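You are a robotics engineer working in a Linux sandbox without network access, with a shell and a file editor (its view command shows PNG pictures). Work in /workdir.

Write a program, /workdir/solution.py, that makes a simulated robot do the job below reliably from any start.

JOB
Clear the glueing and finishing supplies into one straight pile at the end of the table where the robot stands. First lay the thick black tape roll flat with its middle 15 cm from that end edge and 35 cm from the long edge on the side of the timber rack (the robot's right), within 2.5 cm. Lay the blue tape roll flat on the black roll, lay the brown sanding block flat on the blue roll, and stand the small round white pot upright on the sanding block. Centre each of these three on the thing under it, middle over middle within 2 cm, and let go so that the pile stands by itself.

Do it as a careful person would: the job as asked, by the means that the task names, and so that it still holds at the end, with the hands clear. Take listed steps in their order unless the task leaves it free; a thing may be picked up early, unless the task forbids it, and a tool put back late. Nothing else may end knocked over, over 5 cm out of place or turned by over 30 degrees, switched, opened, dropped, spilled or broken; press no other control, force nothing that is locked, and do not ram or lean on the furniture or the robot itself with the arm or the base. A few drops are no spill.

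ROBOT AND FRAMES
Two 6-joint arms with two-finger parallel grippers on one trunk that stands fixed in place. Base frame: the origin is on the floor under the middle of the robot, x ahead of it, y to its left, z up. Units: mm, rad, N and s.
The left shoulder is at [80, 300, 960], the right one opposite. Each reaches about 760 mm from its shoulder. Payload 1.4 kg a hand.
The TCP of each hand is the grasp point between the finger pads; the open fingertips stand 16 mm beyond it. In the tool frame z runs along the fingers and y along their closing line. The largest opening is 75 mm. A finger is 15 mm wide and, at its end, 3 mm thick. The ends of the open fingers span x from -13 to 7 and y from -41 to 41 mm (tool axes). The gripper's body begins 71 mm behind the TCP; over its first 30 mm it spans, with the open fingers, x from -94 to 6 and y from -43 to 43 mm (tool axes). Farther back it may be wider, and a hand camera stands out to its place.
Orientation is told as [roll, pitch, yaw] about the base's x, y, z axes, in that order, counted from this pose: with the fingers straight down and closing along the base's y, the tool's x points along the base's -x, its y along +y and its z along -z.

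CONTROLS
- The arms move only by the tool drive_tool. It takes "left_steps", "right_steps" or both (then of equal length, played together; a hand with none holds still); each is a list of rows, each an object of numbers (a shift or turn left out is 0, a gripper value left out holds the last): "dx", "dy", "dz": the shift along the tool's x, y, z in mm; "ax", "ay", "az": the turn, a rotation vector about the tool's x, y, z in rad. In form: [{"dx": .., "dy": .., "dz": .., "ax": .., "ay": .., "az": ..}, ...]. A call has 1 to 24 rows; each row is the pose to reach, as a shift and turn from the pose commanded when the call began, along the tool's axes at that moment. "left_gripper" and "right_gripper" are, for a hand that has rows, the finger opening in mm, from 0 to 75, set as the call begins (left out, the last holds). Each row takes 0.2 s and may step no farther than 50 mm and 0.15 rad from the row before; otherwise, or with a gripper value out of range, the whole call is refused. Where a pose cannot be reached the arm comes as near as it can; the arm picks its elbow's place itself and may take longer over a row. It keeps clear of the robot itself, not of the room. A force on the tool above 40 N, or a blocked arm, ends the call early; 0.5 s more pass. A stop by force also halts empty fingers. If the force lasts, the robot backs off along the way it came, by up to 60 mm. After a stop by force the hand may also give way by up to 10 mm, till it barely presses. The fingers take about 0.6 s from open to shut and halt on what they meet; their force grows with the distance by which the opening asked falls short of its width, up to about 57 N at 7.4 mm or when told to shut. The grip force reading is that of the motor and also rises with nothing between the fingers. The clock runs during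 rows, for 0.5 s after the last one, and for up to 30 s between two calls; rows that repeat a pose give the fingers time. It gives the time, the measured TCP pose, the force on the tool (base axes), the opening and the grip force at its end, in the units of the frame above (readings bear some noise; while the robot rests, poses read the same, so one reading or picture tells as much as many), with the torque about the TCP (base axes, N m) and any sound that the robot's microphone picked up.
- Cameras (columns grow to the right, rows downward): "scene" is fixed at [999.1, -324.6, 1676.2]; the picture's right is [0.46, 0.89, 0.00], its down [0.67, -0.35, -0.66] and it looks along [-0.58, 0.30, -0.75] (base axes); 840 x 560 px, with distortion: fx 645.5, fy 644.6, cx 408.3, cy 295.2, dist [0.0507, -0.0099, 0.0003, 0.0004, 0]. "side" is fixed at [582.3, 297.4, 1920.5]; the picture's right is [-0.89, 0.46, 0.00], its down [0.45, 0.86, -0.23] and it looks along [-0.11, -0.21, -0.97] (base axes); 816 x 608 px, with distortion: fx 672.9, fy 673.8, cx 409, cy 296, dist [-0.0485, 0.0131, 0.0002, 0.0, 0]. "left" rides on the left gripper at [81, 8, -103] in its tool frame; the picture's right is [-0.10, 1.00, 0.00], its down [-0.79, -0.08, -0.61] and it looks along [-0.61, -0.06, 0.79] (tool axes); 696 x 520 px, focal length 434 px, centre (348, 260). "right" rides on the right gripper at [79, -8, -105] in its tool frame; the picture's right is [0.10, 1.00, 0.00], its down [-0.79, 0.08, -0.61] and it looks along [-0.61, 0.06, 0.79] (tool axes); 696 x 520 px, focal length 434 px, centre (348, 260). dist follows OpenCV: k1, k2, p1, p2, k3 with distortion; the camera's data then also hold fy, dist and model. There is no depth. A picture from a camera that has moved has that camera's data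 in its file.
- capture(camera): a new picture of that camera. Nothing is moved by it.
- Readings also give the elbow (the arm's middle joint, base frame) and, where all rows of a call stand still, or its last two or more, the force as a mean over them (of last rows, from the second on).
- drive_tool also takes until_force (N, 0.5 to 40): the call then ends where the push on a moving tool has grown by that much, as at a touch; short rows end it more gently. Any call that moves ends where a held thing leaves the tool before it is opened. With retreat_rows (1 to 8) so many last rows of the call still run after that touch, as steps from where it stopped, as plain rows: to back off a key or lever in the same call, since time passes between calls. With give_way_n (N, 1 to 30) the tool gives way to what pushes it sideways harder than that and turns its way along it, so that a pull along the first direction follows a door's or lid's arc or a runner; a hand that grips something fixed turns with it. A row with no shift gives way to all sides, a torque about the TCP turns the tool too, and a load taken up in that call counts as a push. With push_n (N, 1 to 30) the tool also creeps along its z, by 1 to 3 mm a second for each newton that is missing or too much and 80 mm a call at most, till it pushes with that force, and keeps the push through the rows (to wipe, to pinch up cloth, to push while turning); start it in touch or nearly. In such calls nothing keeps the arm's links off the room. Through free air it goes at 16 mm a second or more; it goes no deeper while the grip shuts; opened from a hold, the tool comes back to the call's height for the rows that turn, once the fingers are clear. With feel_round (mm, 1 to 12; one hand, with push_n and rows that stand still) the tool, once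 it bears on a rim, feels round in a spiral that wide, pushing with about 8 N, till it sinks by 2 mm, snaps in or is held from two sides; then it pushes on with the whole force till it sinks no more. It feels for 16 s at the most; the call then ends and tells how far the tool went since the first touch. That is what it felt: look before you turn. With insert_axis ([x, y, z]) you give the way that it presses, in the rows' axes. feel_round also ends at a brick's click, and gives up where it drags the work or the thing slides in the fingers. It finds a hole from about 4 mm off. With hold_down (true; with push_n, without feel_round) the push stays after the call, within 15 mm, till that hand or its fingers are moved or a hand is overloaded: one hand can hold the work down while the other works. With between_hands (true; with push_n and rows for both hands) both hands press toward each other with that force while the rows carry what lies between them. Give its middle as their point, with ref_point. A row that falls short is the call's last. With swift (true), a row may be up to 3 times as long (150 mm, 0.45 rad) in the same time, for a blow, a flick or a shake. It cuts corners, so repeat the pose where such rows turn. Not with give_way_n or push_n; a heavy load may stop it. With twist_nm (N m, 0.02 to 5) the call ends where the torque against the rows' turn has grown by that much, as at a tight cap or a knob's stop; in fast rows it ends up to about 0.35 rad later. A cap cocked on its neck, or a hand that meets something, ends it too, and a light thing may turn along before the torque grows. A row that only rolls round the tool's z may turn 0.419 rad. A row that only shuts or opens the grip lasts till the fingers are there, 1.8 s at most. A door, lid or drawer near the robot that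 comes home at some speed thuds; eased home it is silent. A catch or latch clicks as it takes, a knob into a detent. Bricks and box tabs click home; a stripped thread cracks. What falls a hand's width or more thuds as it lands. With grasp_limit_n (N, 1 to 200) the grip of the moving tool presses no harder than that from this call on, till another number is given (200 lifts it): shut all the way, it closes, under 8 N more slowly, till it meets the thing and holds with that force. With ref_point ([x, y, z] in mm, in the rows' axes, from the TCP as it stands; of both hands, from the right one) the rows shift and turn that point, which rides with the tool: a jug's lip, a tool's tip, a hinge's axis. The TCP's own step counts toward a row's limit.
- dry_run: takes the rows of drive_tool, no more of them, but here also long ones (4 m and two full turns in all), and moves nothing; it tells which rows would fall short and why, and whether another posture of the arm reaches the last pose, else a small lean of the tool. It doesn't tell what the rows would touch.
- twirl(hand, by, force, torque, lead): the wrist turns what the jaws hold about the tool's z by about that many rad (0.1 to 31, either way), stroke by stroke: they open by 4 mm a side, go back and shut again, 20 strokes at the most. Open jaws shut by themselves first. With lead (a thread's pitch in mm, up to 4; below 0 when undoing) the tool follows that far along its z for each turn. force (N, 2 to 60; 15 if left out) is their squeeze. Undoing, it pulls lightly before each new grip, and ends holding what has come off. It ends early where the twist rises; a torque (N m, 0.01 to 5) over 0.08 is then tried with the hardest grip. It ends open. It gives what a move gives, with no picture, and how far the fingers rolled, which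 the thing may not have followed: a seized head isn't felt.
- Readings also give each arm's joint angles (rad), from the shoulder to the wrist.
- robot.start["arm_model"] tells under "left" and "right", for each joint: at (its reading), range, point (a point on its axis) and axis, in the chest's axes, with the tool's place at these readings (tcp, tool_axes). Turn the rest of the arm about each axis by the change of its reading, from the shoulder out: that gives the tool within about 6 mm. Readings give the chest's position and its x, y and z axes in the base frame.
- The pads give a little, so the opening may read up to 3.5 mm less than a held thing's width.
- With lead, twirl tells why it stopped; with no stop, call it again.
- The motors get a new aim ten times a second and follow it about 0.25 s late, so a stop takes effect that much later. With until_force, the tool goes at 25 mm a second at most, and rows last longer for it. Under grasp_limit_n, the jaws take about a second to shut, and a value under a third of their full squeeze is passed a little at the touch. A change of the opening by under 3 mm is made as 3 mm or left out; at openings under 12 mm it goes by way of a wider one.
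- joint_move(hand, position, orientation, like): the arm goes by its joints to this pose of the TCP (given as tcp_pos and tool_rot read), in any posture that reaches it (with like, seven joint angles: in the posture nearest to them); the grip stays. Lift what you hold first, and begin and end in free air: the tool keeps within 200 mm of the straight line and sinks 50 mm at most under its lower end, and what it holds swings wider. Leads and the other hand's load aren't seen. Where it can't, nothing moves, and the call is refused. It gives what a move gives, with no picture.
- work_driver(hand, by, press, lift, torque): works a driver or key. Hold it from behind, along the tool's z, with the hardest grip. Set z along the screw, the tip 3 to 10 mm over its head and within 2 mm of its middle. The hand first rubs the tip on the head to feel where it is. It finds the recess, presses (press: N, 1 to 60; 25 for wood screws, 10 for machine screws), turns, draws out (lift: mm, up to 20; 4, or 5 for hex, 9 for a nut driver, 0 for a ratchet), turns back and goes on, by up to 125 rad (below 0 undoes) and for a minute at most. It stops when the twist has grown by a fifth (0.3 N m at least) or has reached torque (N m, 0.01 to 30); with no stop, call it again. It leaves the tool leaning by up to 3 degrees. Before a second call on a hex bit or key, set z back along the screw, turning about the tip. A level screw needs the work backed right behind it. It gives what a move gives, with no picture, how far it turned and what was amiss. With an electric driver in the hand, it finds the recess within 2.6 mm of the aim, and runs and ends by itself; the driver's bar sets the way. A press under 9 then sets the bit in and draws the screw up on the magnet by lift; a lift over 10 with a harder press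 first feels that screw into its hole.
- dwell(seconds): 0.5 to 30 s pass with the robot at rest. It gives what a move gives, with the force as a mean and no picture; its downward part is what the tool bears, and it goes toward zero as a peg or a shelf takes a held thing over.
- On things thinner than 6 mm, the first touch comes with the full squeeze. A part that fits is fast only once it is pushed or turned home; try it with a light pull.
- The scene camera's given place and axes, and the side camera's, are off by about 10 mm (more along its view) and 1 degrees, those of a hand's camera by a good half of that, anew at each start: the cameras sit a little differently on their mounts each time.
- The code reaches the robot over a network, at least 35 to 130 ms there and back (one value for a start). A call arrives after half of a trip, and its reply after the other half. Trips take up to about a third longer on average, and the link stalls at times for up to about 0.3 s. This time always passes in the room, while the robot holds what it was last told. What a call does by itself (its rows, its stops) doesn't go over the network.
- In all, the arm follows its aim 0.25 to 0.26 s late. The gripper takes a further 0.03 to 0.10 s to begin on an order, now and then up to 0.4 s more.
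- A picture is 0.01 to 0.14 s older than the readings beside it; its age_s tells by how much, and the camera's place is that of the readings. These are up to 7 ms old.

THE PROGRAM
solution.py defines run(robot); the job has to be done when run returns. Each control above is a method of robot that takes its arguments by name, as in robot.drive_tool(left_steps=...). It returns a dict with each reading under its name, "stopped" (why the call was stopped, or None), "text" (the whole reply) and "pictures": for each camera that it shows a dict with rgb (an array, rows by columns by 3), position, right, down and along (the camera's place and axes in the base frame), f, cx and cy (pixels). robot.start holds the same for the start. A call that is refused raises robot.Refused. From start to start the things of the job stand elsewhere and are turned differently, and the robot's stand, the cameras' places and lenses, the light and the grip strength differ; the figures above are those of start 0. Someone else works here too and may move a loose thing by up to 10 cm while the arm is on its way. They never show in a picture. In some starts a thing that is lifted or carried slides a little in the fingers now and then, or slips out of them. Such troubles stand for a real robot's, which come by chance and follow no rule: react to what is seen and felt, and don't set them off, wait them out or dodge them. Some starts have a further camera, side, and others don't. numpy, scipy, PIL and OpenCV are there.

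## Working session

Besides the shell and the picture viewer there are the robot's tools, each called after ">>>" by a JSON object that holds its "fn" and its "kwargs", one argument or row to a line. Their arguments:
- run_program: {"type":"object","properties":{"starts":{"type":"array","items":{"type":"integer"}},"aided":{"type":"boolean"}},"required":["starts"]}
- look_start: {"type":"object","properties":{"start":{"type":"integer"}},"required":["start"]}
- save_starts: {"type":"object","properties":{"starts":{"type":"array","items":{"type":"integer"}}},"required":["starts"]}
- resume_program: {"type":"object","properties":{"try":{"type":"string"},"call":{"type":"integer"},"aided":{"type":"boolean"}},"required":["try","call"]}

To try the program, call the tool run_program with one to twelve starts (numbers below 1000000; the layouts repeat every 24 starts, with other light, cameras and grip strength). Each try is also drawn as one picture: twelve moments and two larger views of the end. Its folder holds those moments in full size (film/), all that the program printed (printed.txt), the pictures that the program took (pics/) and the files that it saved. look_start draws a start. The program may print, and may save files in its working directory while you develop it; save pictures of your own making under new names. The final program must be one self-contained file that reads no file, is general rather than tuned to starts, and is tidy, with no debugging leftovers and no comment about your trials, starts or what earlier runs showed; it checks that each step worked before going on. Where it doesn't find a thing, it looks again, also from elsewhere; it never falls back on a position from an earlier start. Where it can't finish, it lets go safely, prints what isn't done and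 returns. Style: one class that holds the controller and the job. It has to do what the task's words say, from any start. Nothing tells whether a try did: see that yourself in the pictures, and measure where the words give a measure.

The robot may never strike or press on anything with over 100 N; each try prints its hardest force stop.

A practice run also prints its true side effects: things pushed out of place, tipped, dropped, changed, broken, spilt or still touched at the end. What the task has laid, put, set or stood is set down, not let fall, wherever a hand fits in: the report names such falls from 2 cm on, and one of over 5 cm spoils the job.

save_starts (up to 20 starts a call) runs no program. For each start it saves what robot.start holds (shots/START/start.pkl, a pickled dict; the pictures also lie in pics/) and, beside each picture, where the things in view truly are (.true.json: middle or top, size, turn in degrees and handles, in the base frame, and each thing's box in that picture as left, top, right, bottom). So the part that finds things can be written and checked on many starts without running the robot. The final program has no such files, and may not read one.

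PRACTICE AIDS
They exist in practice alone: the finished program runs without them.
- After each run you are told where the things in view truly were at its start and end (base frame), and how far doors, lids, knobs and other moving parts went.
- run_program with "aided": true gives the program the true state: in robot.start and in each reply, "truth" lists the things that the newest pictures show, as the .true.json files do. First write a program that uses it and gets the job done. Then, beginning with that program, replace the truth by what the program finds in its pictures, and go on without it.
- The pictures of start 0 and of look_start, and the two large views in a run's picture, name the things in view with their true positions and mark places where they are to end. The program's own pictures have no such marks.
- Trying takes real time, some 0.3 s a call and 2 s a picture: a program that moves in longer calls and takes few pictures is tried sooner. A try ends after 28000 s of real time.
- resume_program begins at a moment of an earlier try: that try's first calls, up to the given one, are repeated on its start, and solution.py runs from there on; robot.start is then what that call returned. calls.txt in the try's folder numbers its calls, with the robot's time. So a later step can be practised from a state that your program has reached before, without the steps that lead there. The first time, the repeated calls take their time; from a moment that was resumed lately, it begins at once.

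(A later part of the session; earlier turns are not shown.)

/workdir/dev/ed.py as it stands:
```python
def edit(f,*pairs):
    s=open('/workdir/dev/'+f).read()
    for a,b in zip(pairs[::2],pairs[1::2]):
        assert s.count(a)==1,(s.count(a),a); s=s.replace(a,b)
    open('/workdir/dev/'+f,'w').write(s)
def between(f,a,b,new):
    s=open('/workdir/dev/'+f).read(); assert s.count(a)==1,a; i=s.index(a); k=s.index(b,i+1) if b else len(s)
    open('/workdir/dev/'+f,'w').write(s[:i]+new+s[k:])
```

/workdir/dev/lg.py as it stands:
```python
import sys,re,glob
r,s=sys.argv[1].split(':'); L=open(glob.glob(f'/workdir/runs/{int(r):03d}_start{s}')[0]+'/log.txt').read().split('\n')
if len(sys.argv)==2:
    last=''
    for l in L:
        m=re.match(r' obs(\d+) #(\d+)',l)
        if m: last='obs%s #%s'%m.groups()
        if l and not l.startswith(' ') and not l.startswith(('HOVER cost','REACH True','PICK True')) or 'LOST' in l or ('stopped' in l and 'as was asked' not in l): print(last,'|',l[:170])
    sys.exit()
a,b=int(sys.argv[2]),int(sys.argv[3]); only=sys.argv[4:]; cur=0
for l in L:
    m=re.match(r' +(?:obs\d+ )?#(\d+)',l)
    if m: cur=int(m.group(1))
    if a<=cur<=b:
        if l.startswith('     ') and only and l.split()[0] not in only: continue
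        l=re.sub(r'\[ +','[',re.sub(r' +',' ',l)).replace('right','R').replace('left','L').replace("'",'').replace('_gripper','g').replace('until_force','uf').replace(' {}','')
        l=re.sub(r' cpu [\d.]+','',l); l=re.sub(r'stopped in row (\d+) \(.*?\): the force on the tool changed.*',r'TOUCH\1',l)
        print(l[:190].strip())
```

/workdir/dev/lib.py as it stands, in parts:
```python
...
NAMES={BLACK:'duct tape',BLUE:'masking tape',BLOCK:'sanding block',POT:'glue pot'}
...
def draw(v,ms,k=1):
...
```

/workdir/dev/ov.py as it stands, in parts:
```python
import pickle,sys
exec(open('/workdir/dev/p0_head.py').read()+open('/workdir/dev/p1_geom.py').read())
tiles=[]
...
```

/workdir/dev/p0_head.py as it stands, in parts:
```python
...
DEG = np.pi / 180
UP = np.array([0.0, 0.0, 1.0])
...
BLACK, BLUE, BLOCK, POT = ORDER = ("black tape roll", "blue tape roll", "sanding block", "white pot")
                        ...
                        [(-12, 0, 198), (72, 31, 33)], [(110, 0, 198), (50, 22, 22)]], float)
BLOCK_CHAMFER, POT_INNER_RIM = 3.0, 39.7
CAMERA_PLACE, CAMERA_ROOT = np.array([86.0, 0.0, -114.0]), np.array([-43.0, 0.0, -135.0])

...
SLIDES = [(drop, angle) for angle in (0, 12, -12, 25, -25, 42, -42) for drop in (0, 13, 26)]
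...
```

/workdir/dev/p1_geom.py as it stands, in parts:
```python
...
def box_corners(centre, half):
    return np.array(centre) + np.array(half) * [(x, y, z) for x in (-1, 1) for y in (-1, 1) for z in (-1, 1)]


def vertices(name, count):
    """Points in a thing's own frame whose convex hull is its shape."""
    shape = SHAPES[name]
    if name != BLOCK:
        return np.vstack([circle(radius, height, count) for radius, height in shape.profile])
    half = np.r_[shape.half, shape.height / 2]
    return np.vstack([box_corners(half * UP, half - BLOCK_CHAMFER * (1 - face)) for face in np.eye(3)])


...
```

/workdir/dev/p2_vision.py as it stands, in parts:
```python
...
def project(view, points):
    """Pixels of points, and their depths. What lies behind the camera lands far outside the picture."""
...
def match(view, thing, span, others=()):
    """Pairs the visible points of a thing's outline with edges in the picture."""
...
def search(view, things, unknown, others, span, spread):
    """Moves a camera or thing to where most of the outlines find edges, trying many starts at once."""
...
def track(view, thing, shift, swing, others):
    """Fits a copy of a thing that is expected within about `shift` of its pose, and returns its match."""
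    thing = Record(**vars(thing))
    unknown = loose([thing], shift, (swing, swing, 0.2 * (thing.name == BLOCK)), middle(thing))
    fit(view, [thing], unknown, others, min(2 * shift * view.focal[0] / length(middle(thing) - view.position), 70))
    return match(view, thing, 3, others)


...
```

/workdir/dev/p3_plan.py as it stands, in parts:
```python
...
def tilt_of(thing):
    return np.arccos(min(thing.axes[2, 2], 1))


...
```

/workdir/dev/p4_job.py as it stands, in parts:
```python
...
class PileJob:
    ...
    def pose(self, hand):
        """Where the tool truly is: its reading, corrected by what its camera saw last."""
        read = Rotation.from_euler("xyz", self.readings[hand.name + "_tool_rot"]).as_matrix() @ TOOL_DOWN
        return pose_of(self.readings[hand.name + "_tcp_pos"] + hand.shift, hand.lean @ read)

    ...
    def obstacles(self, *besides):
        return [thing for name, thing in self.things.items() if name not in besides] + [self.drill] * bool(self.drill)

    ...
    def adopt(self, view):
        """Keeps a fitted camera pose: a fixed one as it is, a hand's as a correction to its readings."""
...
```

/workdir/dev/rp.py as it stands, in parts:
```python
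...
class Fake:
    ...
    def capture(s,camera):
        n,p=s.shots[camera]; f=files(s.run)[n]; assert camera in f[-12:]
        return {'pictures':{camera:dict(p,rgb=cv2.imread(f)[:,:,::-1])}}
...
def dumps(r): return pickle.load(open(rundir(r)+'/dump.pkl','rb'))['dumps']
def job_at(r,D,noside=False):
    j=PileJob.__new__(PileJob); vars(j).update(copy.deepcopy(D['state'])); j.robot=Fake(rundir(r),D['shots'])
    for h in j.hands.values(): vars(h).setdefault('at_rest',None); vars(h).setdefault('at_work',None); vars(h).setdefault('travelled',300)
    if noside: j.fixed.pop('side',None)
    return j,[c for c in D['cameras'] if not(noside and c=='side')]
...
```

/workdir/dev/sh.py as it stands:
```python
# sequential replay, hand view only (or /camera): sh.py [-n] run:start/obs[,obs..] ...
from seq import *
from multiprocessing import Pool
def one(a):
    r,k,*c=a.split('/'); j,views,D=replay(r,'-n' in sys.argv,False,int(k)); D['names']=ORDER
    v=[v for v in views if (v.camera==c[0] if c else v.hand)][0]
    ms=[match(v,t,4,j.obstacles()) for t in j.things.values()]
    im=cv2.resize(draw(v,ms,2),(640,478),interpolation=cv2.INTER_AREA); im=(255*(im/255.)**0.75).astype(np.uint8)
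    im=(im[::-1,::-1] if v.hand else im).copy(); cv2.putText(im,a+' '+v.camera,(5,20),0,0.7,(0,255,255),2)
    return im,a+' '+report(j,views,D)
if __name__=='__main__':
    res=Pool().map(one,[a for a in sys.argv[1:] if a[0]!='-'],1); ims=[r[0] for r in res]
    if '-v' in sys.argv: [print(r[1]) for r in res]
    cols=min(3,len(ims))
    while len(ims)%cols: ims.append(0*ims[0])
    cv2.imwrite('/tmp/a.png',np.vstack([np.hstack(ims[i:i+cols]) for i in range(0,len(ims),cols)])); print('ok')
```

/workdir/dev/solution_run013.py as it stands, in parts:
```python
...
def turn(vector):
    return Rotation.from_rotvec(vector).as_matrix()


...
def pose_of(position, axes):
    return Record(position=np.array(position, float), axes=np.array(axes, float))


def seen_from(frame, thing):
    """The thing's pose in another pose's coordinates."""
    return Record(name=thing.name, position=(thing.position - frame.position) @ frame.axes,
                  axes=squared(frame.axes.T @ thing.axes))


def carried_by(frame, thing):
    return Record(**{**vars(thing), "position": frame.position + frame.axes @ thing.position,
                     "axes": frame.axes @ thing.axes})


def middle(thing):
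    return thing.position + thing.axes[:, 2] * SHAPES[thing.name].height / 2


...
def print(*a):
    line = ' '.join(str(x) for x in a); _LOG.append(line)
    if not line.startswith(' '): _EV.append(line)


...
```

```bash
cd /workdir/dev && python3 seq.py -a 020:81 020:82 2>&1 | cut -c1-170 > /tmp/new.txt; mkdir -p /tmp/cur && cp p[0-4]_*.py /tmp/cur/ && cp old/c7/p[0-4]_*.py . && python3 seq.py -a 020:81 020:82 2>&1 | cut -c1-170 > /tmp/old.txt; cp /tmp/cur/p[0-4]_*.py . ; diff /tmp/old.txt /tmp/new.txt; cat /tmp/new.txt
```

```text
1c1
< 020:81: 48 obs, 14 bad, cpu 1.0/obs, err 2.1
---
> 020:81: 48 obs, 14 bad, cpu 0.9/obs, err 2.1
020:81: 48 obs, 14 bad, cpu 0.9/obs, err 2.1
  obs8  blue ri 0.15/0.68
  obs14  blue le 0.43/0.57
  obs18  black le 0.23/0.38
  obs19  black le 0.15/0.34
  obs26  block* err[ 0.2  3.8 -2.2] tilt 12/2
  obs27  block* err[-1.   3.3 -6.8] tilt 5/7
  obs28  block* err[ 0.2  1.4 -9.4] tilt 1/11
  obs29  block* err[-1.2  2.1 -9.2] tilt 0/12
  obs30  block* err[-0.9  1.9 -8.8] tilt 1/13
  obs32  block* err[-1.1  1.7 -9.4] tilt 1/10
  obs33  block* err[-0.   1.8 -9. ] tilt 1/12
  obs34  block* err[-1.1  2.  -8.9] tilt 0/12
  obs35  block* err[-1.3  1.9 -8.2] tilt 2/12
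  obs36  block* err[-1.   0.9 -8.6] tilt 2/13
020:82: 44 obs, 7 bad, cpu 0.9/obs, err 2.0
  obs27  block* err[-2.1  1.7 -5.8] tilt 12/2
  obs28  block* err[-0.5  1.8 -7.2] tilt 5/6
  obs29  blue le 0.22/0.44; block* err[-0.4  1.5 -5.2] tilt 1/10
  obs30  blue le 0.34/0.33; block* err[-0.6  1.5 -4.5] tilt 1/9
  obs31  block* err[-1.3  1.8 -2.2] tilt 1/9
  obs32  blue le 0.33/0.31; block* err[-0.4  1.3 -1.4] tilt 2/10
  obs33  blue le 0.33/0.31; block* err[-0.8  2.  -1. ] tilt 3/10
```

```bash
cd /workdir/dev && python3 lg.py 020:81 24 38 block | cut -c1-230; python3 sh.py 020:81/25 020:81/26 020:81/27 020:81/28 020:81/30 020:81/36
```

```text
#24 R n=4 d=22 -> [650.8 -91.9 953.9] F[10.9 3.7 -1. ] gap 23.6 53N t=32
PICK True
obs5 #27 r lean[-0.9 -0.4 -0.5] shift[4.8 0.3 -3.2]
block [558.7 229. 915. ] tilt 0.0 ERR[9.7 -2. 0. ] truetilt 0 ri 0.00/0.00 sc 1.00/1.00 si 1.00/1.00
#28 R n=18 d=140 -> [575.1 21.6 955.6] F[4.4 3.4 -1. ] gap 23.5 52N t=38
obs6 #31 r lean[-0.7 -0.4 -0.5] shift[6.5 -2.1 -3.7]
block [558.5 229. 915. ] tilt 0.0 ERR[9.5 -2. 0. ] truetilt 0 ri 0.91/0.28 sc 0.99/0.84 si 1.00/1.00
#32 R n=4 d=18 -> [587.1 32.8 959.5] F[6.1 3.2 -1.1] gap 23.5 53N t=42
obs7 #35 r lean[-0.7 -0.4 -0.6] shift[6.9 -2.4 -3.5]
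block [558.5 229. 915. ] tilt 0.0 ERR[9.5 -2. 0. ] truetilt 0 ri 1.00/0.20 sc 1.00/0.74 si 1.00/1.00
#36 R n=3 d=13 -> [586.4 33.6 949.8] F[-5.6 -2.5 -2.2] gap 23.5 53N t=44
ok
```

```bash
cd /workdir/dev && sed -n '/obs24 /,/obs39 /p' ../runs/020_start81/log.txt | grep -v -E '^ +(black|blue|pot) ' | cut -c1-220
```

```text
 obs24 #111 l lean[-0.1 -3.5  1.1] shift[ 7.8 -4.1 10.3] cpu 0.8
     block [558.3 228.9 915. ] tilt 0.0 ERR[ 9.3 -2.1  0. ] truetilt 0 le 0.89/0.66 sc 1.00/0.82 si 1.00/0.51
  #112 left n=6 d=39 {'until_force': 18, 'left_gripper': 75.0} -> [527.  232.6 912. ] F[4.1 0.4 2.8] gap 75.0 0N t=127  
 obs25 #115 l lean[ 0.  -3.9  1.3] shift[ 6.9 -3.4  9.8] cpu 0.8
     block [558.1 229.  915. ] tilt 0.0 ERR[ 9.1 -2.   0. ] truetilt 0 le 0.85/0.75 sc 1.00/0.51 si 1.00/0.50
REACH True
  #116 left n=6 d=0 {'left_gripper': 0.0} -> [527.1 233.2 911.6] F[-1.8  0.6  1. ] gap 61.0 53N t=130  
  #117 left n=6 d=34 {} -> [511.4 234.3 927.4] F[ 0.2  1.4 -2.5] gap 61.0 53N t=132  
PICK True
 obs26 #120 l lean[ 0.4 -4.6  1.9] shift[ 5.4 -1.  16.1] cpu 1.5
     block [542.2 233.6 926.8] tilt 11.9 ERR[ 9.2  1.6 -2.2] truetilt 2 inhand[-4.4 -0.1 30. ] le 0.89/0.76 sc 0.63/0.51 si 0.95/0.51
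  #121 left n=23 d=183 {} -> [ 565.8   83.1 1019.9] F[-6.7  3.  -3.6] gap 61.0 53N t=140  
 obs27 #124 l lean[-0.1 -2.3  0.7] shift[ 2. -2. 13.] cpu 0.8
     block [ 592.9   71.  1019.2] tilt 5.3 ERR[ 7.9  1.  -6.8] truetilt 7 inhand[-4.4 -0.1 30. ] le 0.82/0.76 sc 0.25/0.60 si 0.95/0.51
  #125 left n=10 d=77 {} -> [ 570.5    8.7 1003.4] F[-5.4  4.3 -2. ] gap 61.0 53N t=144  
 obs28 #128 l lean[-0.8 -1.9  1.3] shift[ 0.8 -3.9 10. ] cpu 0.9
     block [ 595.1   -9.8 1001.6] tilt 1.4 ERR[ 9.1 -0.8 -9.4] truetilt 11 inhand[-4.4 -0.1 30. ] le 0.87/0.76 sc 0.37/0.65 si 0.74/0.54
  #129 left n=4 d=14 {} -> [581.7   1.2 999.1] F[-5.6  3.2 -2.6] gap 61.0 53N t=146  
 obs29 #132 l lean[-0.9 -2.   1.3] shift[-0.8 -4.2  9.8] cpu 1.0
     block [604.7 -18.2 997.8] tilt 0.1 ERR[ 7.7 -0.2 -9.2] truetilt 12 inhand[-4.4 -0.1 30. ] le 0.84/0.76 sc 0.33/0.65 si 0.91/0.54
  #133 left n=5 d=14 {'until_force': 12} -> [585.2  -0.1 992.8] F[ 0.2 -0.8  1.3] gap 61.0 53N t=149  
 obs30 #136 l lean[-0.9 -2.   1.2] shift[-1.1 -4.9 10. ] cpu 1.1
     block [608.1 -20.3 992.2] tilt 1.1 ERR[ 8.1 -0.3 -8.8] truetilt 13 inhand[-4.4 -0.1 30. ] le 0.75/0.76 sc 0.25/0.66 si 0.95/0.54
  #137 left n=4 d=9 {'until_force': 12} -> [586.8   0.9 991. ] F[-1.1 -0.1  1.4] gap 61.0 52N t=152  
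 obs31 #140 l lean[-1.1 -2.1  0.9] shift[-0.2 -8.7  9.7] cpu 1.5
     block [608.1 -21.9 998.4] tilt 13.0 ERR[ 7.1 -1.9 -1.6] truetilt 13 inhand[-10.2  -0.4  23.7] le 0.92/0.49 sc 0.96/0.65 si 0.93/0.54
  #141 left n=4 d=23 {} -> [582.7   3.5 991.2] F[ 0.  -0.4 -3.3] gap 61.0 53N t=156  
  #142 left n=3 d=15 {} -> [ 574.8    8.4 1001.4] F[ 1.3 -1.5 -2. ] gap 61.0 53N t=157  
 obs32 #145 l lean[-0.8 -1.8  0.9] shift[-0.4 -7.1  8.9] cpu 1.1
     block [596.8 -13.6 998.6] tilt 1.3 ERR[ 7.8 -0.6 -9.4] truetilt 10 inhand[-4.  -0.6 29.1] le 0.89/0.76 sc 0.48/0.65 si 0.88/0.54
  #146 left n=3 d=10 {} -> [ 580.7    8.1 1007.9] F[-4.9  1.5 -1.2] gap 61.0 53N t=160  
 obs33 #149 l lean[-0.9 -2.1  0.9] shift[-0.6 -6.6 10. ] cpu 1.3
     block [ 602.9  -13.4 1007. ] tilt 0.6 ERR[ 8.9 -0.4 -9. ] truetilt 12 inhand[-4.  -0.6 29.1] le 0.77/0.76 sc 0.48/0.65 si 0.84/0.54
  #150 left n=3 d=12 {} -> [584.9   6.7 998.8] F[-11.3   5.   -3.3] gap 61.0 53N t=163  
 obs34 #153 l lean[-1.  -2.2  0.8] shift[-1.  -6.2 10.2] cpu 0.8
     block [606.8 -14.3 998.1] tilt 0.4 ERR[ 7.8 -0.3 -8.9] truetilt 12 inhand[-4.  -0.6 29.1] le 0.80/0.76 sc 0.33/0.65 si 0.88/0.54
  #154 left n=5 d=14 {'until_force': 12} -> [588.4   4.1 993. ] F[0.7 0.  1.4] gap 61.0 53N t=166  
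 obs35 #157 l lean[-0.7 -2.5  1. ] shift[-1.6 -6.  10.3] cpu 2.0
     block [610.6 -17.4 992.8] tilt 1.7 ERR[ 7.6 -0.4 -8.2] truetilt 12 inhand[-4.5 -0.8 29.9] le 0.85/0.76 sc 0.35/0.64 si 0.95/0.55
  #158 left n=4 d=9 {'until_force': 12} -> [589.    3.3 991. ] F[ 0.1 -1.   2.9] gap 61.0 53N t=170  
 obs36 #161 l lean[-0.8 -2.7  0.9] shift[-1.9 -5.9 10.6] cpu 0.8
     block [610.9 -18.3 991.4] tilt 1.7 ERR[ 7.9 -1.3 -8.6] truetilt 13 inhand[-4.5 -0.8 29.9] le 0.87/0.76 sc 0.33/0.64 si 0.95/0.55
PUT True
  #162 left n=6 d=0 {'left_gripper': 75.0} -> [588.1   3.4 989.4] F[-0.5 -1.1  1.9] gap 75.0 0N t=173  
  #163 left n=9 d=60 {} -> [ 568.7   15.6 1023.7] F[-0.8  0.  -2.4] gap 75.0 0N t=175  
  #164 left n=3 d=13 {} -> [ 563.4   18.8 1036.2] F[ 5.1 -3.6 -1.1] gap 75.0 0N t=176  
  #165 left n=15 d=354 {'left_gripper': 75.0} -> [ 322.9  275.  1084.3] F[ 0.  -1.7 -2.8] gap 75.0 0N t=180  
 obs37 #169 r lean[-0.5 -0.5 -0.2] shift[ 4.2 -0.7  1.1] l lean[ 1.3 -2.9  0.8] shift[ 7.   0.8 10.6] cpu 1.3
     block [605.8 -16.7 988. ] tilt 0.0 ERR[ 7.8 -1.7 -0. ] truetilt 0 sc 0.89/1.00 si 0.93/1.00 ri 1.00/0.26 le 1.00/0.17
MOVE for pot : pot right -> [ 605.8  -16.7 1003. ] cost 0.5 hold [[ 0.  38.  38.5]] pitch 54 heading 16 cpu 0.2
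  #170 right n=11 d=240 {'right_gripper': 38.0} -> [ 522.2 -213.   983.9] F[3.6 0.  2.3] gap 38.1 0N t=187  
 obs38 #173 r lean[-0.2 -0.5 -0.5] shift[ 5.  -3.  -0.3] cpu 0.9
     block [606.  -16.7 988. ] tilt 0.0 ERR[ 8.  -1.7 -0. ] truetilt 0 ri 1.00/0.46 sc 0.88/1.00 si 0.93/1.00
HOVER cost 0.5 pitch 54 heading 16
  #174 right n=3 d=16 {'right_gripper': 38.0} -> [ 528.  -208.2  969.4] F[-4.5 -0.3  0.8] gap 38.1 0N t=190  
 obs39 #177 r lean[-0.2 -1.  -0.4] shift[ 4.4 -2.1 -0.6] cpu 0.9
```

View /tmp/a.png

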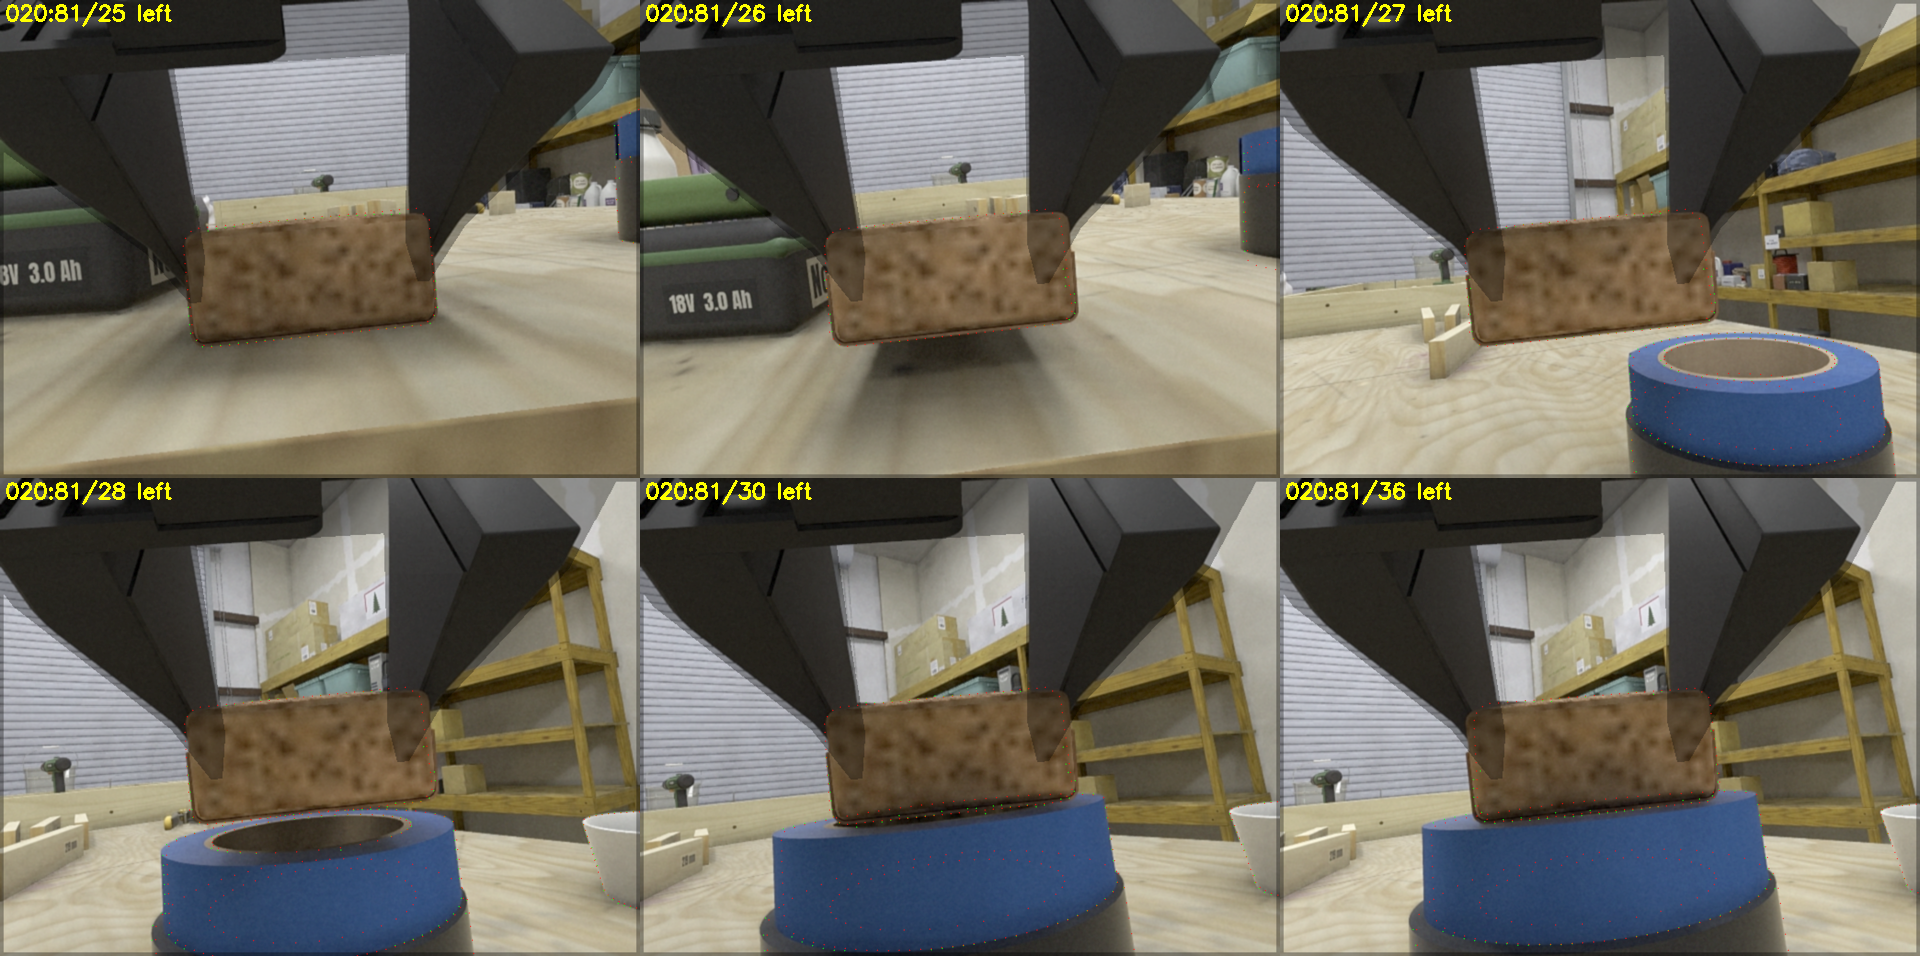

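```bash
cd /workdir/dev && cat > t31.py <<'E'
import glob,re,sys,collections
rows=collections.defaultdict(list)
for d in sorted(glob.glob('/workdir/runs/0*_start*')):
    if int(d.split('/')[-1][:3])<int(sys.argv[1]): continue
    try: L=open(d+'/log.txt').read().split('\n')
    except Exception: continue
    last=None; obs=None
    for l in L:
        if l.startswith(' obs'): obs=l.split()[0]
        if 'inhand' in l: last=l
        if l.startswith('PUT True') and last and 'truetilt' in last:
            n=last.split()[0]; est=float(re.search(r' tilt ([\d.]+)',last)[1]); tt=float(re.search(r'truetilt ([\d.]+)',last)[1]); ez=float(re.search(r'ERR\[(.*?)\]',last)[1].split()[2])
            rows[n].append((min(tt,180-tt),est,ez,d.split('/')[-1],obs))
for n,r in rows.items():
    r.sort(reverse=True); print(n,len(r),'median',r[len(r)//2][0]); print('   ',' | '.join('%.0f/%.0f ez%.0f %s %s'%x for x in r[:12]))
E
python3 t31.py 9
```

```text
black 49 median 2.0
    10/10 ez-2 013_start60 obs44 | 5/2 ez-5 013_start53 obs10 | 4/1 ez-0 020_start73 obs15 | 4/1 ez-2 021_start84 obs9 | 3/3 ez-0 013_start59 obs9 | 3/2 ez-1 022_start86 obs10 | 3/1 ez0 021_start86 obs10 | 3/1 ez-3 013_start49 obs10 | 3/1 ez0 021_start88 obs10 | 3/1 ez-0 020_start80 obs13 | 3/1 ez-1 020_start78 obs10 | 3/1 ez-5 013_start57 obs13
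blue 48 median 1.0
    4/1 ez-1 013_start52 obs19 | 3/3 ez-1 010_start15 obs19 | 3/1 ez-0 015_start66 obs21 | 3/1 ez0 013_start54 obs19 | 3/1 ez-2 015_start13 obs22 | 3/0 ez-1 021_start87 obs23 | 2/1 ez0 015_start67 obs19 | 2/1 ez0 013_start51 obs25 | 2/1 ez-1 021_start84 obs23 | 2/1 ez-1 013_start58 obs19 | 2/1 ez-0 020_start76 obs25 | 2/1 ez-0 020_start81 obs21
block 55 median 2.0
    13/2 ez-9 020_start81 obs36 | 10/3 ez-1 015_start64 obs36 | 10/3 ez-1 020_start82 obs33 | 7/7 ez-1 013_start59 obs28 | 4/3 ez-3 013_start60 obs32 | 4/2 ez-1 013_start60 obs73 | 4/1 ez-1 010_start15 obs28 | 3/2 ez-0 013_start58 obs28 | 3/2 ez-1 021_start87 obs35 | 3/2 ez-1 020_start74 obs28 | 3/2 ez-1 013_start52 obs28 | 3/2 ez-1 015_start67 obs31
pot 49 median 1.0
    4/2 ez1 015_start13 obs43 | 3/2 ez2 013_start48 obs41 | 2/2 ez0 020_start78 obs39 | 2/2 ez1 013_start49 obs38 | 2/1 ez1 020_start77 obs42 | 2/1 ez1 013_start53 obs37 | 2/1 ez2 010_start15 obs38 | 2/1 ez1 020_start71 obs48 | 2/1 ez0 022_start85 obs43 | 2/1 ez1 012_start15 obs47 | 2/0 ez-0 020_start81 obs46 | 1/2 ez1 013_start56 obs53
```

```bash
cd /workdir/dev && cat > t32.py <<'E'
import os
os.environ['OMP_NUM_THREADS']='1'
from rp import *
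def one(r,k):
    D=dumps(r)[k]; j,cams=job_at(r,D); views=[j.capture(c) for c in cams]; view=views[0]; hand=view.hand; j.adopt(view); tool=j.pose(hand); others=j.obstacles(hand.load.name)
    tr=D['truth'][NAMES[hand.load.name]]
    def show(tag,res):
        load=seen_from(tool,res.thing); W=[track(o,res.thing,6,0,others) for o in views[1:]]
        print('  %-8s inhand pitch %.1f mid %s tilt %.1f merit %.2f (%.2f/%.2f) W'%(tag,np.arcsin(load.axes[2,2])/DEG,middle(load),tilt_of(res.thing)/DEG,res.merit,res.support,res.seen),' '.join('%.2f/%.2f'%(w.support,w.seen) for w in W))
    print(r,k,'true tilt',tr['tilt'])
    show('was',match(view,j.things[hand.load.name],3,others))
    for drop,angle in SLIDES[:9:3]+SLIDES[1:2]:
        slid=pose_of(tool.position-drop*UP,tool.axes@turn([0,angle*DEG,0]))
        show('%d,%d'%(drop,angle),track(view,carried_by(slid,hand.load),6,4*DEG,others))
for a in sys.argv[1:]:
    r,k=a.split('/'); one(r,int(k))
E
python3 t32.py 020:81/26 020:81/28 020:81/32 020:82/27 020:82/29; sed -n '/obs30 /,/obs37 /p' ../runs/015_start64/log.txt | grep -E '^ +(block) |PICK|PUT|^ obs' | cut -c1-160
```

```text
020:81 26 true tilt 2
  was      inhand pitch -40.3 mid [-10.7  -0.7  22.6] tilt 2.2 merit 0.68 (0.68/0.78) W 1.00/0.53 1.00/0.53
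  0,0      inhand pitch -40.0 mid [-9.9 -0.4 21.7] tilt 2.6 merit 0.73 (0.73/0.78) W 1.00/0.53 1.00/0.53
  0,12     inhand pitch -29.9 mid [-4.4 -0.1 30. ] tilt 12.6 merit 0.89 (0.89/0.76) W 0.86/0.53 1.00/0.53
  0,-12    inhand pitch -50.7 mid [-15.9  -0.6  15.3] tilt 8.2 merit 0.61 (0.61/0.80) W 0.90/0.51 1.00/0.51
  13,0     inhand pitch -43.1 mid [-7.6 -0.3 23.6] tilt 0.6 merit 0.53 (0.53/0.88) W 1.00/0.51 1.00/0.53
020:81 28 true tilt 11
  was      inhand pitch -29.9 mid [-4.4 -0.1 30. ] tilt 1.1 merit 0.87 (0.87/0.76) W 0.72/0.66 0.81/0.54
  0,0      inhand pitch -30.1 mid [-4.7 -0.8 30.2] tilt 1.0 merit 0.92 (0.92/0.76) W 0.72/0.68 0.84/0.54
  0,12     inhand pitch -19.6 mid [ 4.8 -0.5 32. ] tilt 11.4 merit 0.67 (0.67/0.61) W 0.57/0.68 0.79/0.54
  0,-12    inhand pitch -40.8 mid [-12.4  -1.5  25.6] tilt 9.7 merit 0.84 (0.84/0.80) W 1.00/0.64 0.79/0.53
  13,0     inhand pitch -28.7 mid [ 4.7 -0.7 32.8] tilt 2.4 merit 0.40 (0.40/0.85) W 0.62/0.66 0.84/0.54
020:81 32 true tilt 10
  was      inhand pitch -41.3 mid [-10.2  -0.4  23.7] tilt 10.3 merit 0.70 (0.70/0.82) W 1.00/0.64 0.91/0.54
  0,0      inhand pitch -41.0 mid [-11.3  -0.4  22.8] tilt 10.1 merit 0.64 (0.64/0.80) W 1.00/0.64 0.91/0.54
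  0,12     inhand pitch -30.0 mid [-4.  -0.6 29.1] tilt 1.0 merit 0.89 (0.89/0.76) W 0.69/0.65 0.91/0.54
  0,-12    inhand pitch -52.2 mid [-17.3  -2.3  15.9] tilt 21.3 merit 0.56 (0.56/0.80) W 0.56/0.60 0.85/0.51
  13,0     inhand pitch -44.2 mid [-7.  -0.5 24.1] tilt 13.3 merit 0.66 (0.66/0.89) W 0.83/0.65 0.91/0.54
020:82 27 true tilt 2
  was      inhand pitch -41.2 mid [4.  1.8 4. ] tilt 2.2 merit 0.27 (0.27/0.88) W 1.00/0.53 1.00/0.39
  0,0      inhand pitch -40.8 mid [4.3 0.5 1.8] tilt 2.7 merit 0.83 (0.83/0.86) W 1.00/0.53 1.00/0.39
  0,12     inhand pitch -31.7 mid [10.2  0.5  6.6] tilt 11.5 merit 0.97 (0.97/0.82) W 0.73/0.51 1.00/0.39
  0,-12    inhand pitch -46.0 mid [7.3 0.5 5.1] tilt 2.9 merit 0.60 (0.60/0.90) W 0.77/0.54 1.00/0.39
  13,0     inhand pitch -45.4 mid [7.6 1.8 4.6] tilt 2.4 merit 0.54 (0.54/0.90) W 0.77/0.54 1.00/0.39
020:82 29 true tilt 10
  was      inhand pitch -31.7 mid [10.2  0.5  6.6] tilt 0.7 merit 0.95 (0.95/0.82) W 0.80/0.57 0.87/0.39
  0,0      inhand pitch -31.8 mid [10.2  0.3  6.6] tilt 0.6 merit 0.97 (0.97/0.82) W 0.78/0.57 0.87/0.39
  0,12     inhand pitch -20.6 mid [16.   0.7  8.7] tilt 11.8 merit 0.54 (0.54/0.79) W 0.47/0.61 0.81/0.40
  0,-12    inhand pitch -46.0 mid [7.9 0.4 4.6] tilt 13.6 merit 0.59 (0.59/0.89) W 0.98/0.57 0.84/0.39
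  13,0     inhand pitch -30.4 mid [17.9  0.5 11.8] tilt 2.0 merit 0.35 (0.35/0.90) W 0.72/0.57 0.87/0.39
 obs30 #106 l lean[ 1.2  2.  -0.4] shift[-9.4 -1.5 -7.2] cpu 0.5
     block [541.  -56.9 994.7] tilt 0.4 ERR[-14.   -3.9  -3.3] truetilt 10 inhand[ 8.1  1.3 19. ] le 0.94/0.86 sc 0.41/0.70
 obs31 #109 l lean[ 1.2  1.6 -0.8] shift[-9.8 -1.4 -5.5] cpu 0.6
     block [545.3 -60.2 996.7] tilt 1.3 ERR[-13.7  -4.2  -2.3] truetilt 11 inhand[ 8.1  1.3 19. ] le 0.91/0.86 sc 0.42/0.71
 obs32 #112 l lean[ 0.9  1.  -1.2] shift[-9.9 -1.9 -4.1] cpu 0.5
     block [549.4 -62.4 998.9] tilt 3.5 ERR[-13.6  -4.4  -1.1] truetilt 13 inhand[ 8.1  1.3 19. ] le 0.86/0.86 sc 0.46/0.71
 obs33 #115 l lean[ 0.6  0.5 -1.6] shift[-10.5  -1.9  -3.4] cpu 0.4
     block [545.9 -59.9 997.9] tilt 1.8 ERR[-14.1  -3.9  -0.1] truetilt 11 inhand[ 8.1  1.3 19. ] le 0.87/0.86 sc 0.45/0.72
 obs34 #118 l lean[ 0.5 -0.1 -2.1] shift[-10.1  -1.3  -2.4] cpu 0.4
     block [545.9 -59.6 997.9] tilt 2.0 ERR[-14.1  -4.6  -0.1] truetilt 11 inhand[ 8.1  1.3 19. ] le 0.83/0.86 sc 0.47/0.71
 obs35 #121 l lean[ 0.1 -0.7 -2.5] shift[-10.3  -1.2  -1.7] cpu 0.5
     block [546.4 -59.3 998. ] tilt 2.5 ERR[-14.6  -4.3  -0. ] truetilt 10 inhand[ 8.1  1.3 19. ] le 0.94/0.86 sc 0.47/0.71
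 obs36 #124 l lean[-0.4 -1.4 -3. ] shift[-10.4  -1.   -1.8] cpu 0.4
     block [547.  -59.7 996.8] tilt 2.8 ERR[-14.   -4.7  -1.2] truetilt 10 inhand[ 8.1  1.3 19. ] le 0.96/0.86 sc 0.54/0.71
PUT True
 obs37 #131 r lean[-1.5  1.2 -4.3] shift[-20.   -5.1  -1.9] l lean[0.2 2.4 0.6] shift[-9.1  2.5 -2. ] cpu 0.6
```

```bash
cd /workdir/dev && cat > t33.py <<'E'
import os
os.environ['OMP_NUM_THREADS']='1'
from rp import *
ims=[]
for a in sys.argv[1:]:
    r,k=a.split('/'); D=dumps(r)[int(k)]; j,cams=job_at(r,D); view=j.capture(cams[0]); hand=view.hand; j.adopt(view); others=j.obstacles(hand.load.name)
    m=track(view,j.things[hand.load.name],6,0.5*DEG,others); th=m.thing; eye=(view.position-th.position)@th.axes-30*UP; print(a,m.support,m.seen,eye)
    c=project(view,middle(th))[0]*2
    im=cv2.getRectSubPix(draw(view,[m],2),(640,400),tuple(c.astype(float)))[::-1,::-1]
    lk=cv2.getRectSubPix(cv2.resize((255*view.like[BLOCK]).astype(np.uint8),None,fx=2,fy=2),(640,400),tuple(c.astype(float)))[::-1,::-1]
    ims.append(np.vstack([im,np.dstack([lk]*3)]))
cv2.imwrite('/tmp/a.png',np.hstack(ims)); print('ok')
E
grep -n -B1 -A6 'PICK True' ../runs/015_start64/log.txt | grep -E 'obs|inhand' | cut -c1-150 | tail -5; python3 t33.py 020:81/26 020:82/27 015:64/28
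```

```text
124-     blue [635.6 121.  934.5] tilt 1.8 ERR[-12.4  -8.   -1.5] truetilt 2 inhand[ 5.  44.5  8.9] le 0.90/0.65 sc 0.97/0.79
190- obs27 #97 l lean[2.4 1.  1.8] shift[-9.3 -3.5 -3.1] cpu 0.5
193-     block [488.  131.2 925.3] tilt 12.5 ERR[-14.   -5.8  -2.7] truetilt 2 inhand[ 8.1  1.3 19. ] le 0.97/0.86 sc 0.23/0.50
283- obs41 #144 r lean[-0.1  0.4 -4.4] shift[-16.9  -6.3  -4.3] cpu 1.1
287-     pot [ 459.7 -257.6  939.3] tilt 0.3 ERR[-17.3  -5.6   0.3] truetilt 1 inhand[ 13.5 -35.3  18. ] ri 0.79/0.78 sc 1.00/0.56
020:81/26 0.7741935483870968 0.775 [-151.7    1.4   -0.4]
020:82/27 0.7681159420289855 0.8625 [-135.1   -1.7    1.8]
015:64/28 0.9565217391304348 0.8625 [-141.7    8.1  -14.6]
ok
```

View /tmp/a.png

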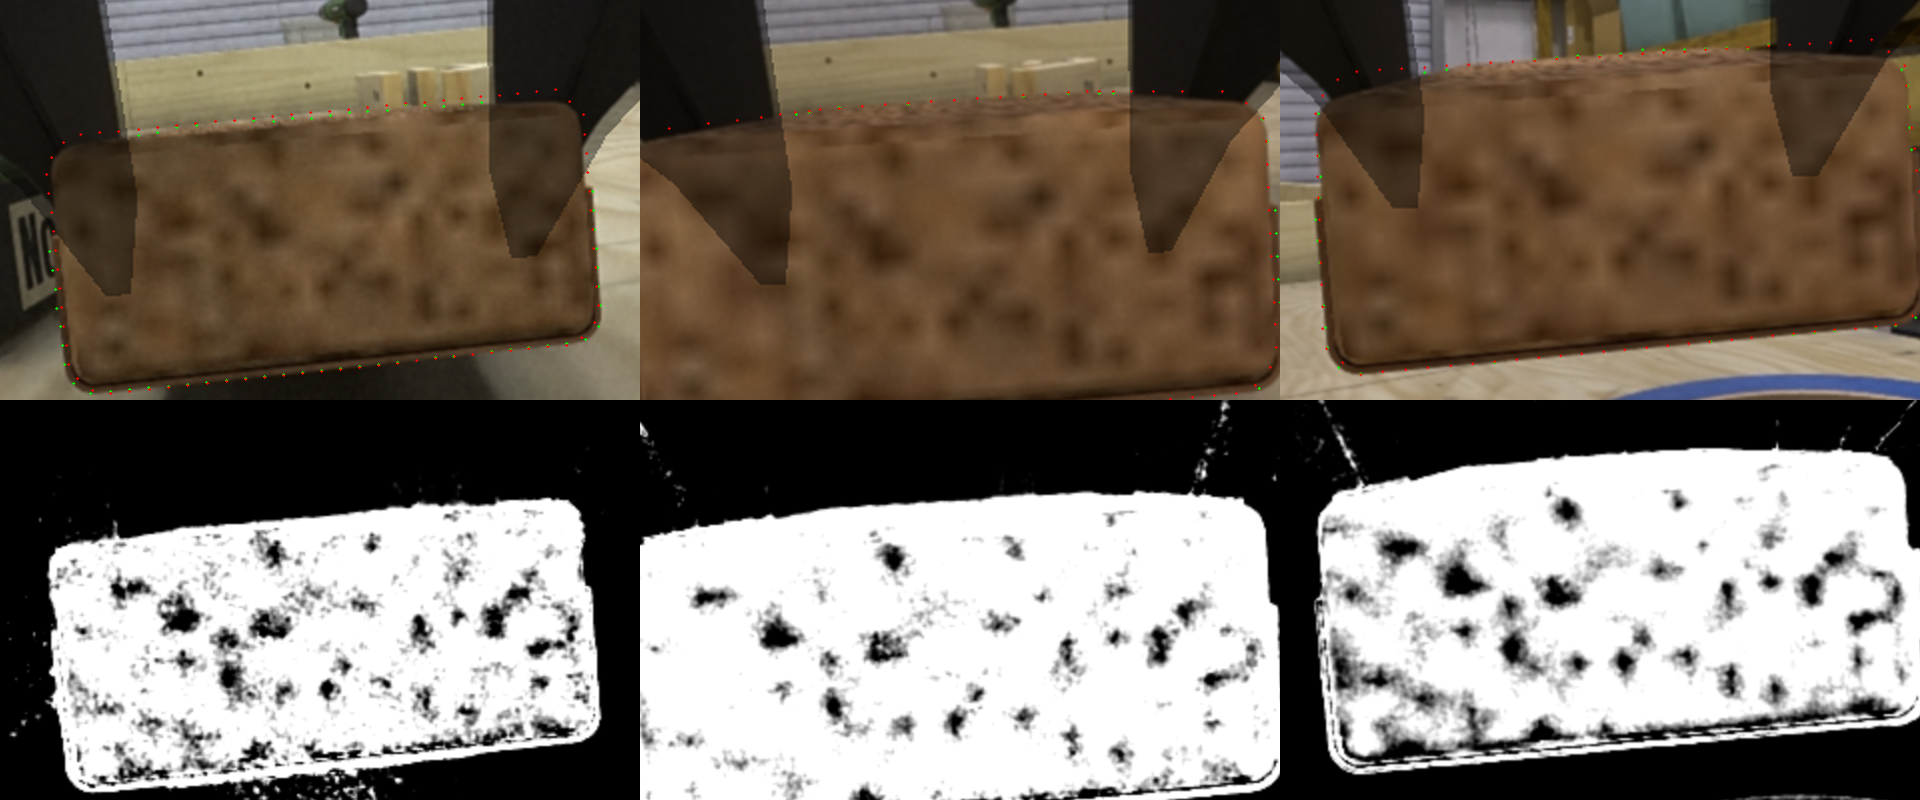

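```bash
cd /workdir/dev && grep -n "BLOCK_CHAMFER" p*.py; python3 - <<'E'
from ed import *
edit('p1_geom.py','''    half = np.r_[shape.half, shape.height / 2]
    return np.vstack([box_corners(half * UP, half - BLOCK_CHAMFER * (1 - face)) for face in np.eye(3)])
''','''    return np.array([(x * side, y * end, z) for x, y, z in BLOCK_CORNER for side in (-1, 1) for end in (-1, 1)], float)
''')
edit('p0_head.py','BLOCK_CHAMFER, POT_INNER_RIM = 3.0, 39.7\n','''# One of the block's four rounded corners, from the underside up.
BLOCK_CORNER = [(52, 28, 0), (55, 28, 3), (52, 31, 3), (52, 31, 18), (55, 27, 27), (52, 30, 27), (52, 27, 30)]
POT_INNER_RIM = 39.7
''')
E
python3 t32.py 020:81/26  020:82/27 015:64/27; python3 - <<'E'
import json,glob
for t in json.load(open(glob.glob('/workdir/shots/0/pics/*scene.true.json')[0]))['things']:
    if 'block' in t['name']: print(t)
E
```

```text
p0_head.py:44:BLOCK_CHAMFER, POT_INNER_RIM = 3.0, 39.7
p1_geom.py:88:    return np.vstack([box_corners(half * UP, half - BLOCK_CHAMFER * (1 - face)) for face in np.eye(3)])
020:81 26 true tilt 2
  was      inhand pitch -40.3 mid [-10.7  -0.7  22.6] tilt 2.2 merit 0.69 (0.69/0.78) W 1.00/0.51 1.00/0.53
  0,0      inhand pitch -40.0 mid [-10.   -0.3  21.8] tilt 2.6 merit 0.71 (0.71/0.78) W 1.00/0.51 1.00/0.53
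  0,12     inhand pitch -29.6 mid [-3.3 -0.9 28.7] tilt 12.9 merit 0.81 (0.81/0.79) W 0.79/0.53 1.00/0.53
  0,-12    inhand pitch -50.8 mid [-15.9  -0.6  15.3] tilt 8.3 merit 0.58 (0.58/0.82) W 0.93/0.53 1.00/0.51
  13,0     inhand pitch -41.3 mid [-8.7 -0.5 22.8] tilt 1.2 merit 0.58 (0.58/0.82) W 1.00/0.51 1.00/0.53
020:82 27 true tilt 2
  was      inhand pitch -41.2 mid [4.  1.8 4. ] tilt 2.2 merit 0.24 (0.24/0.88) W 1.00/0.54 1.00/0.39
  0,0      inhand pitch -40.8 mid [4.4 0.5 1.7] tilt 2.7 merit 0.94 (0.94/0.86) W 1.00/0.54 1.00/0.39
  0,12     inhand pitch -31.8 mid [10.3  0.5  6.4] tilt 11.4 merit 0.92 (0.92/0.82) W 0.76/0.51 1.00/0.40
  0,-12    inhand pitch -45.8 mid [7.5 1.4 4.7] tilt 2.9 merit 0.49 (0.49/0.91) W 0.77/0.55 1.00/0.39
  13,0     inhand pitch -45.3 mid [7.7 1.3 4.1] tilt 2.4 merit 0.50 (0.50/0.90) W 0.77/0.55 1.00/0.39
015:64 27 true tilt 2
  was      inhand pitch -40.2 mid [ 1.4  2.  14.5] tilt 2.2 merit 0.60 (0.60/0.88) W 1.00/0.55
  0,0      inhand pitch -39.8 mid [ 1.8  0.7 14.2] tilt 2.6 merit 0.94 (0.94/0.89) W 1.00/0.56
  0,12     inhand pitch -30.6 mid [ 8.1  1.  18.6] tilt 11.8 merit 0.90 (0.90/0.85) W 0.61/0.51
  0,-12    inhand pitch -41.4 mid [-1.4  1.9 19.5] tilt 1.1 merit 0.79 (0.79/0.89) W 1.00/0.56
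  13,0     inhand pitch -43.3 mid [ 4.3  0.6 15.9] tilt 1.2 merit 0.45 (0.45/0.93) W 1.00/0.57
{'name': 'sanding block', 'centre': [499.0, 176.0, 915.0], 'size': [110.0, 62.0, 30.0], 'yaw': 0.0, 'tilt': 0, 'foot_top_z': [900.0, 930.0], 'box': [507, 250, 584, 320]}
```

```bash
cd /workdir/dev && cat > t33.py <<'E'
import os
os.environ['OMP_NUM_THREADS']='1'
from rp import *
ims=[]
for a in sys.argv[1:]:
    r,k=a.split('/'); D=dumps(r)[int(k)]; j,cams=job_at(r,D); view=j.capture(cams[0]); hand=view.hand; j.adopt(view); others=j.obstacles(hand.load.name)
    m=track(view,j.things[hand.load.name],6,4*DEG,others); th=m.thing; eye=(view.position-th.position)@th.axes-30*UP; print(a,m.support,m.seen,eye)
    px=project(view,th.position+m.points@th.axes.T)[0]; e=((m.edges-px)*m.normals).sum(1)
    print(len(e),' '.join('%s:%.1f'%(p.round().astype(int),x) for p,x in zip(m.points,e) if abs(x)>1.5))
    c=project(view,middle(th))[0]*4
    ims.append(cv2.getRectSubPix(draw(view,[m],4),(1400,700),tuple(c.astype(float)))[::-1,::-1])
cv2.imwrite('/tmp/a.png',np.vstack(ims)); print('ok')
E
python3 t33.py 020:81/26
```

```text
020:81/26 0.7096774193548387 0.775 [-150.9    2.3   -1.5]
62 [-52  20  30]:-2.8 [-52  18  30]:-2.6 [-52  15  30]:-2.8 [-52  13  30]:-2.7 [-52  11  30]:-2.3 [-52   9  30]:-2.0 [-52   7  30]:-2.8 [-52   5  30]:-2.1 [-52   2  30]:-2.4 [-52   0  30]:-1.7 [-52  -2  30]:-2.6 [-52  -4  30]:-3.0 [-52  -6  30]:-2.9 [-52  -8  30]:-2.9 [-52 -11  30]:-2.3 [-52 -13  30]:-2.9 [-52 -15  30]:-2.9 [-52 -17  30]:-3.0 [-52 -19  30]:-2.9 [-52 -30   2]:2.9 [-52  29   1]:1.5 [-52  30   2]:2.7 [-52  31  17]:1.7
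ok
```

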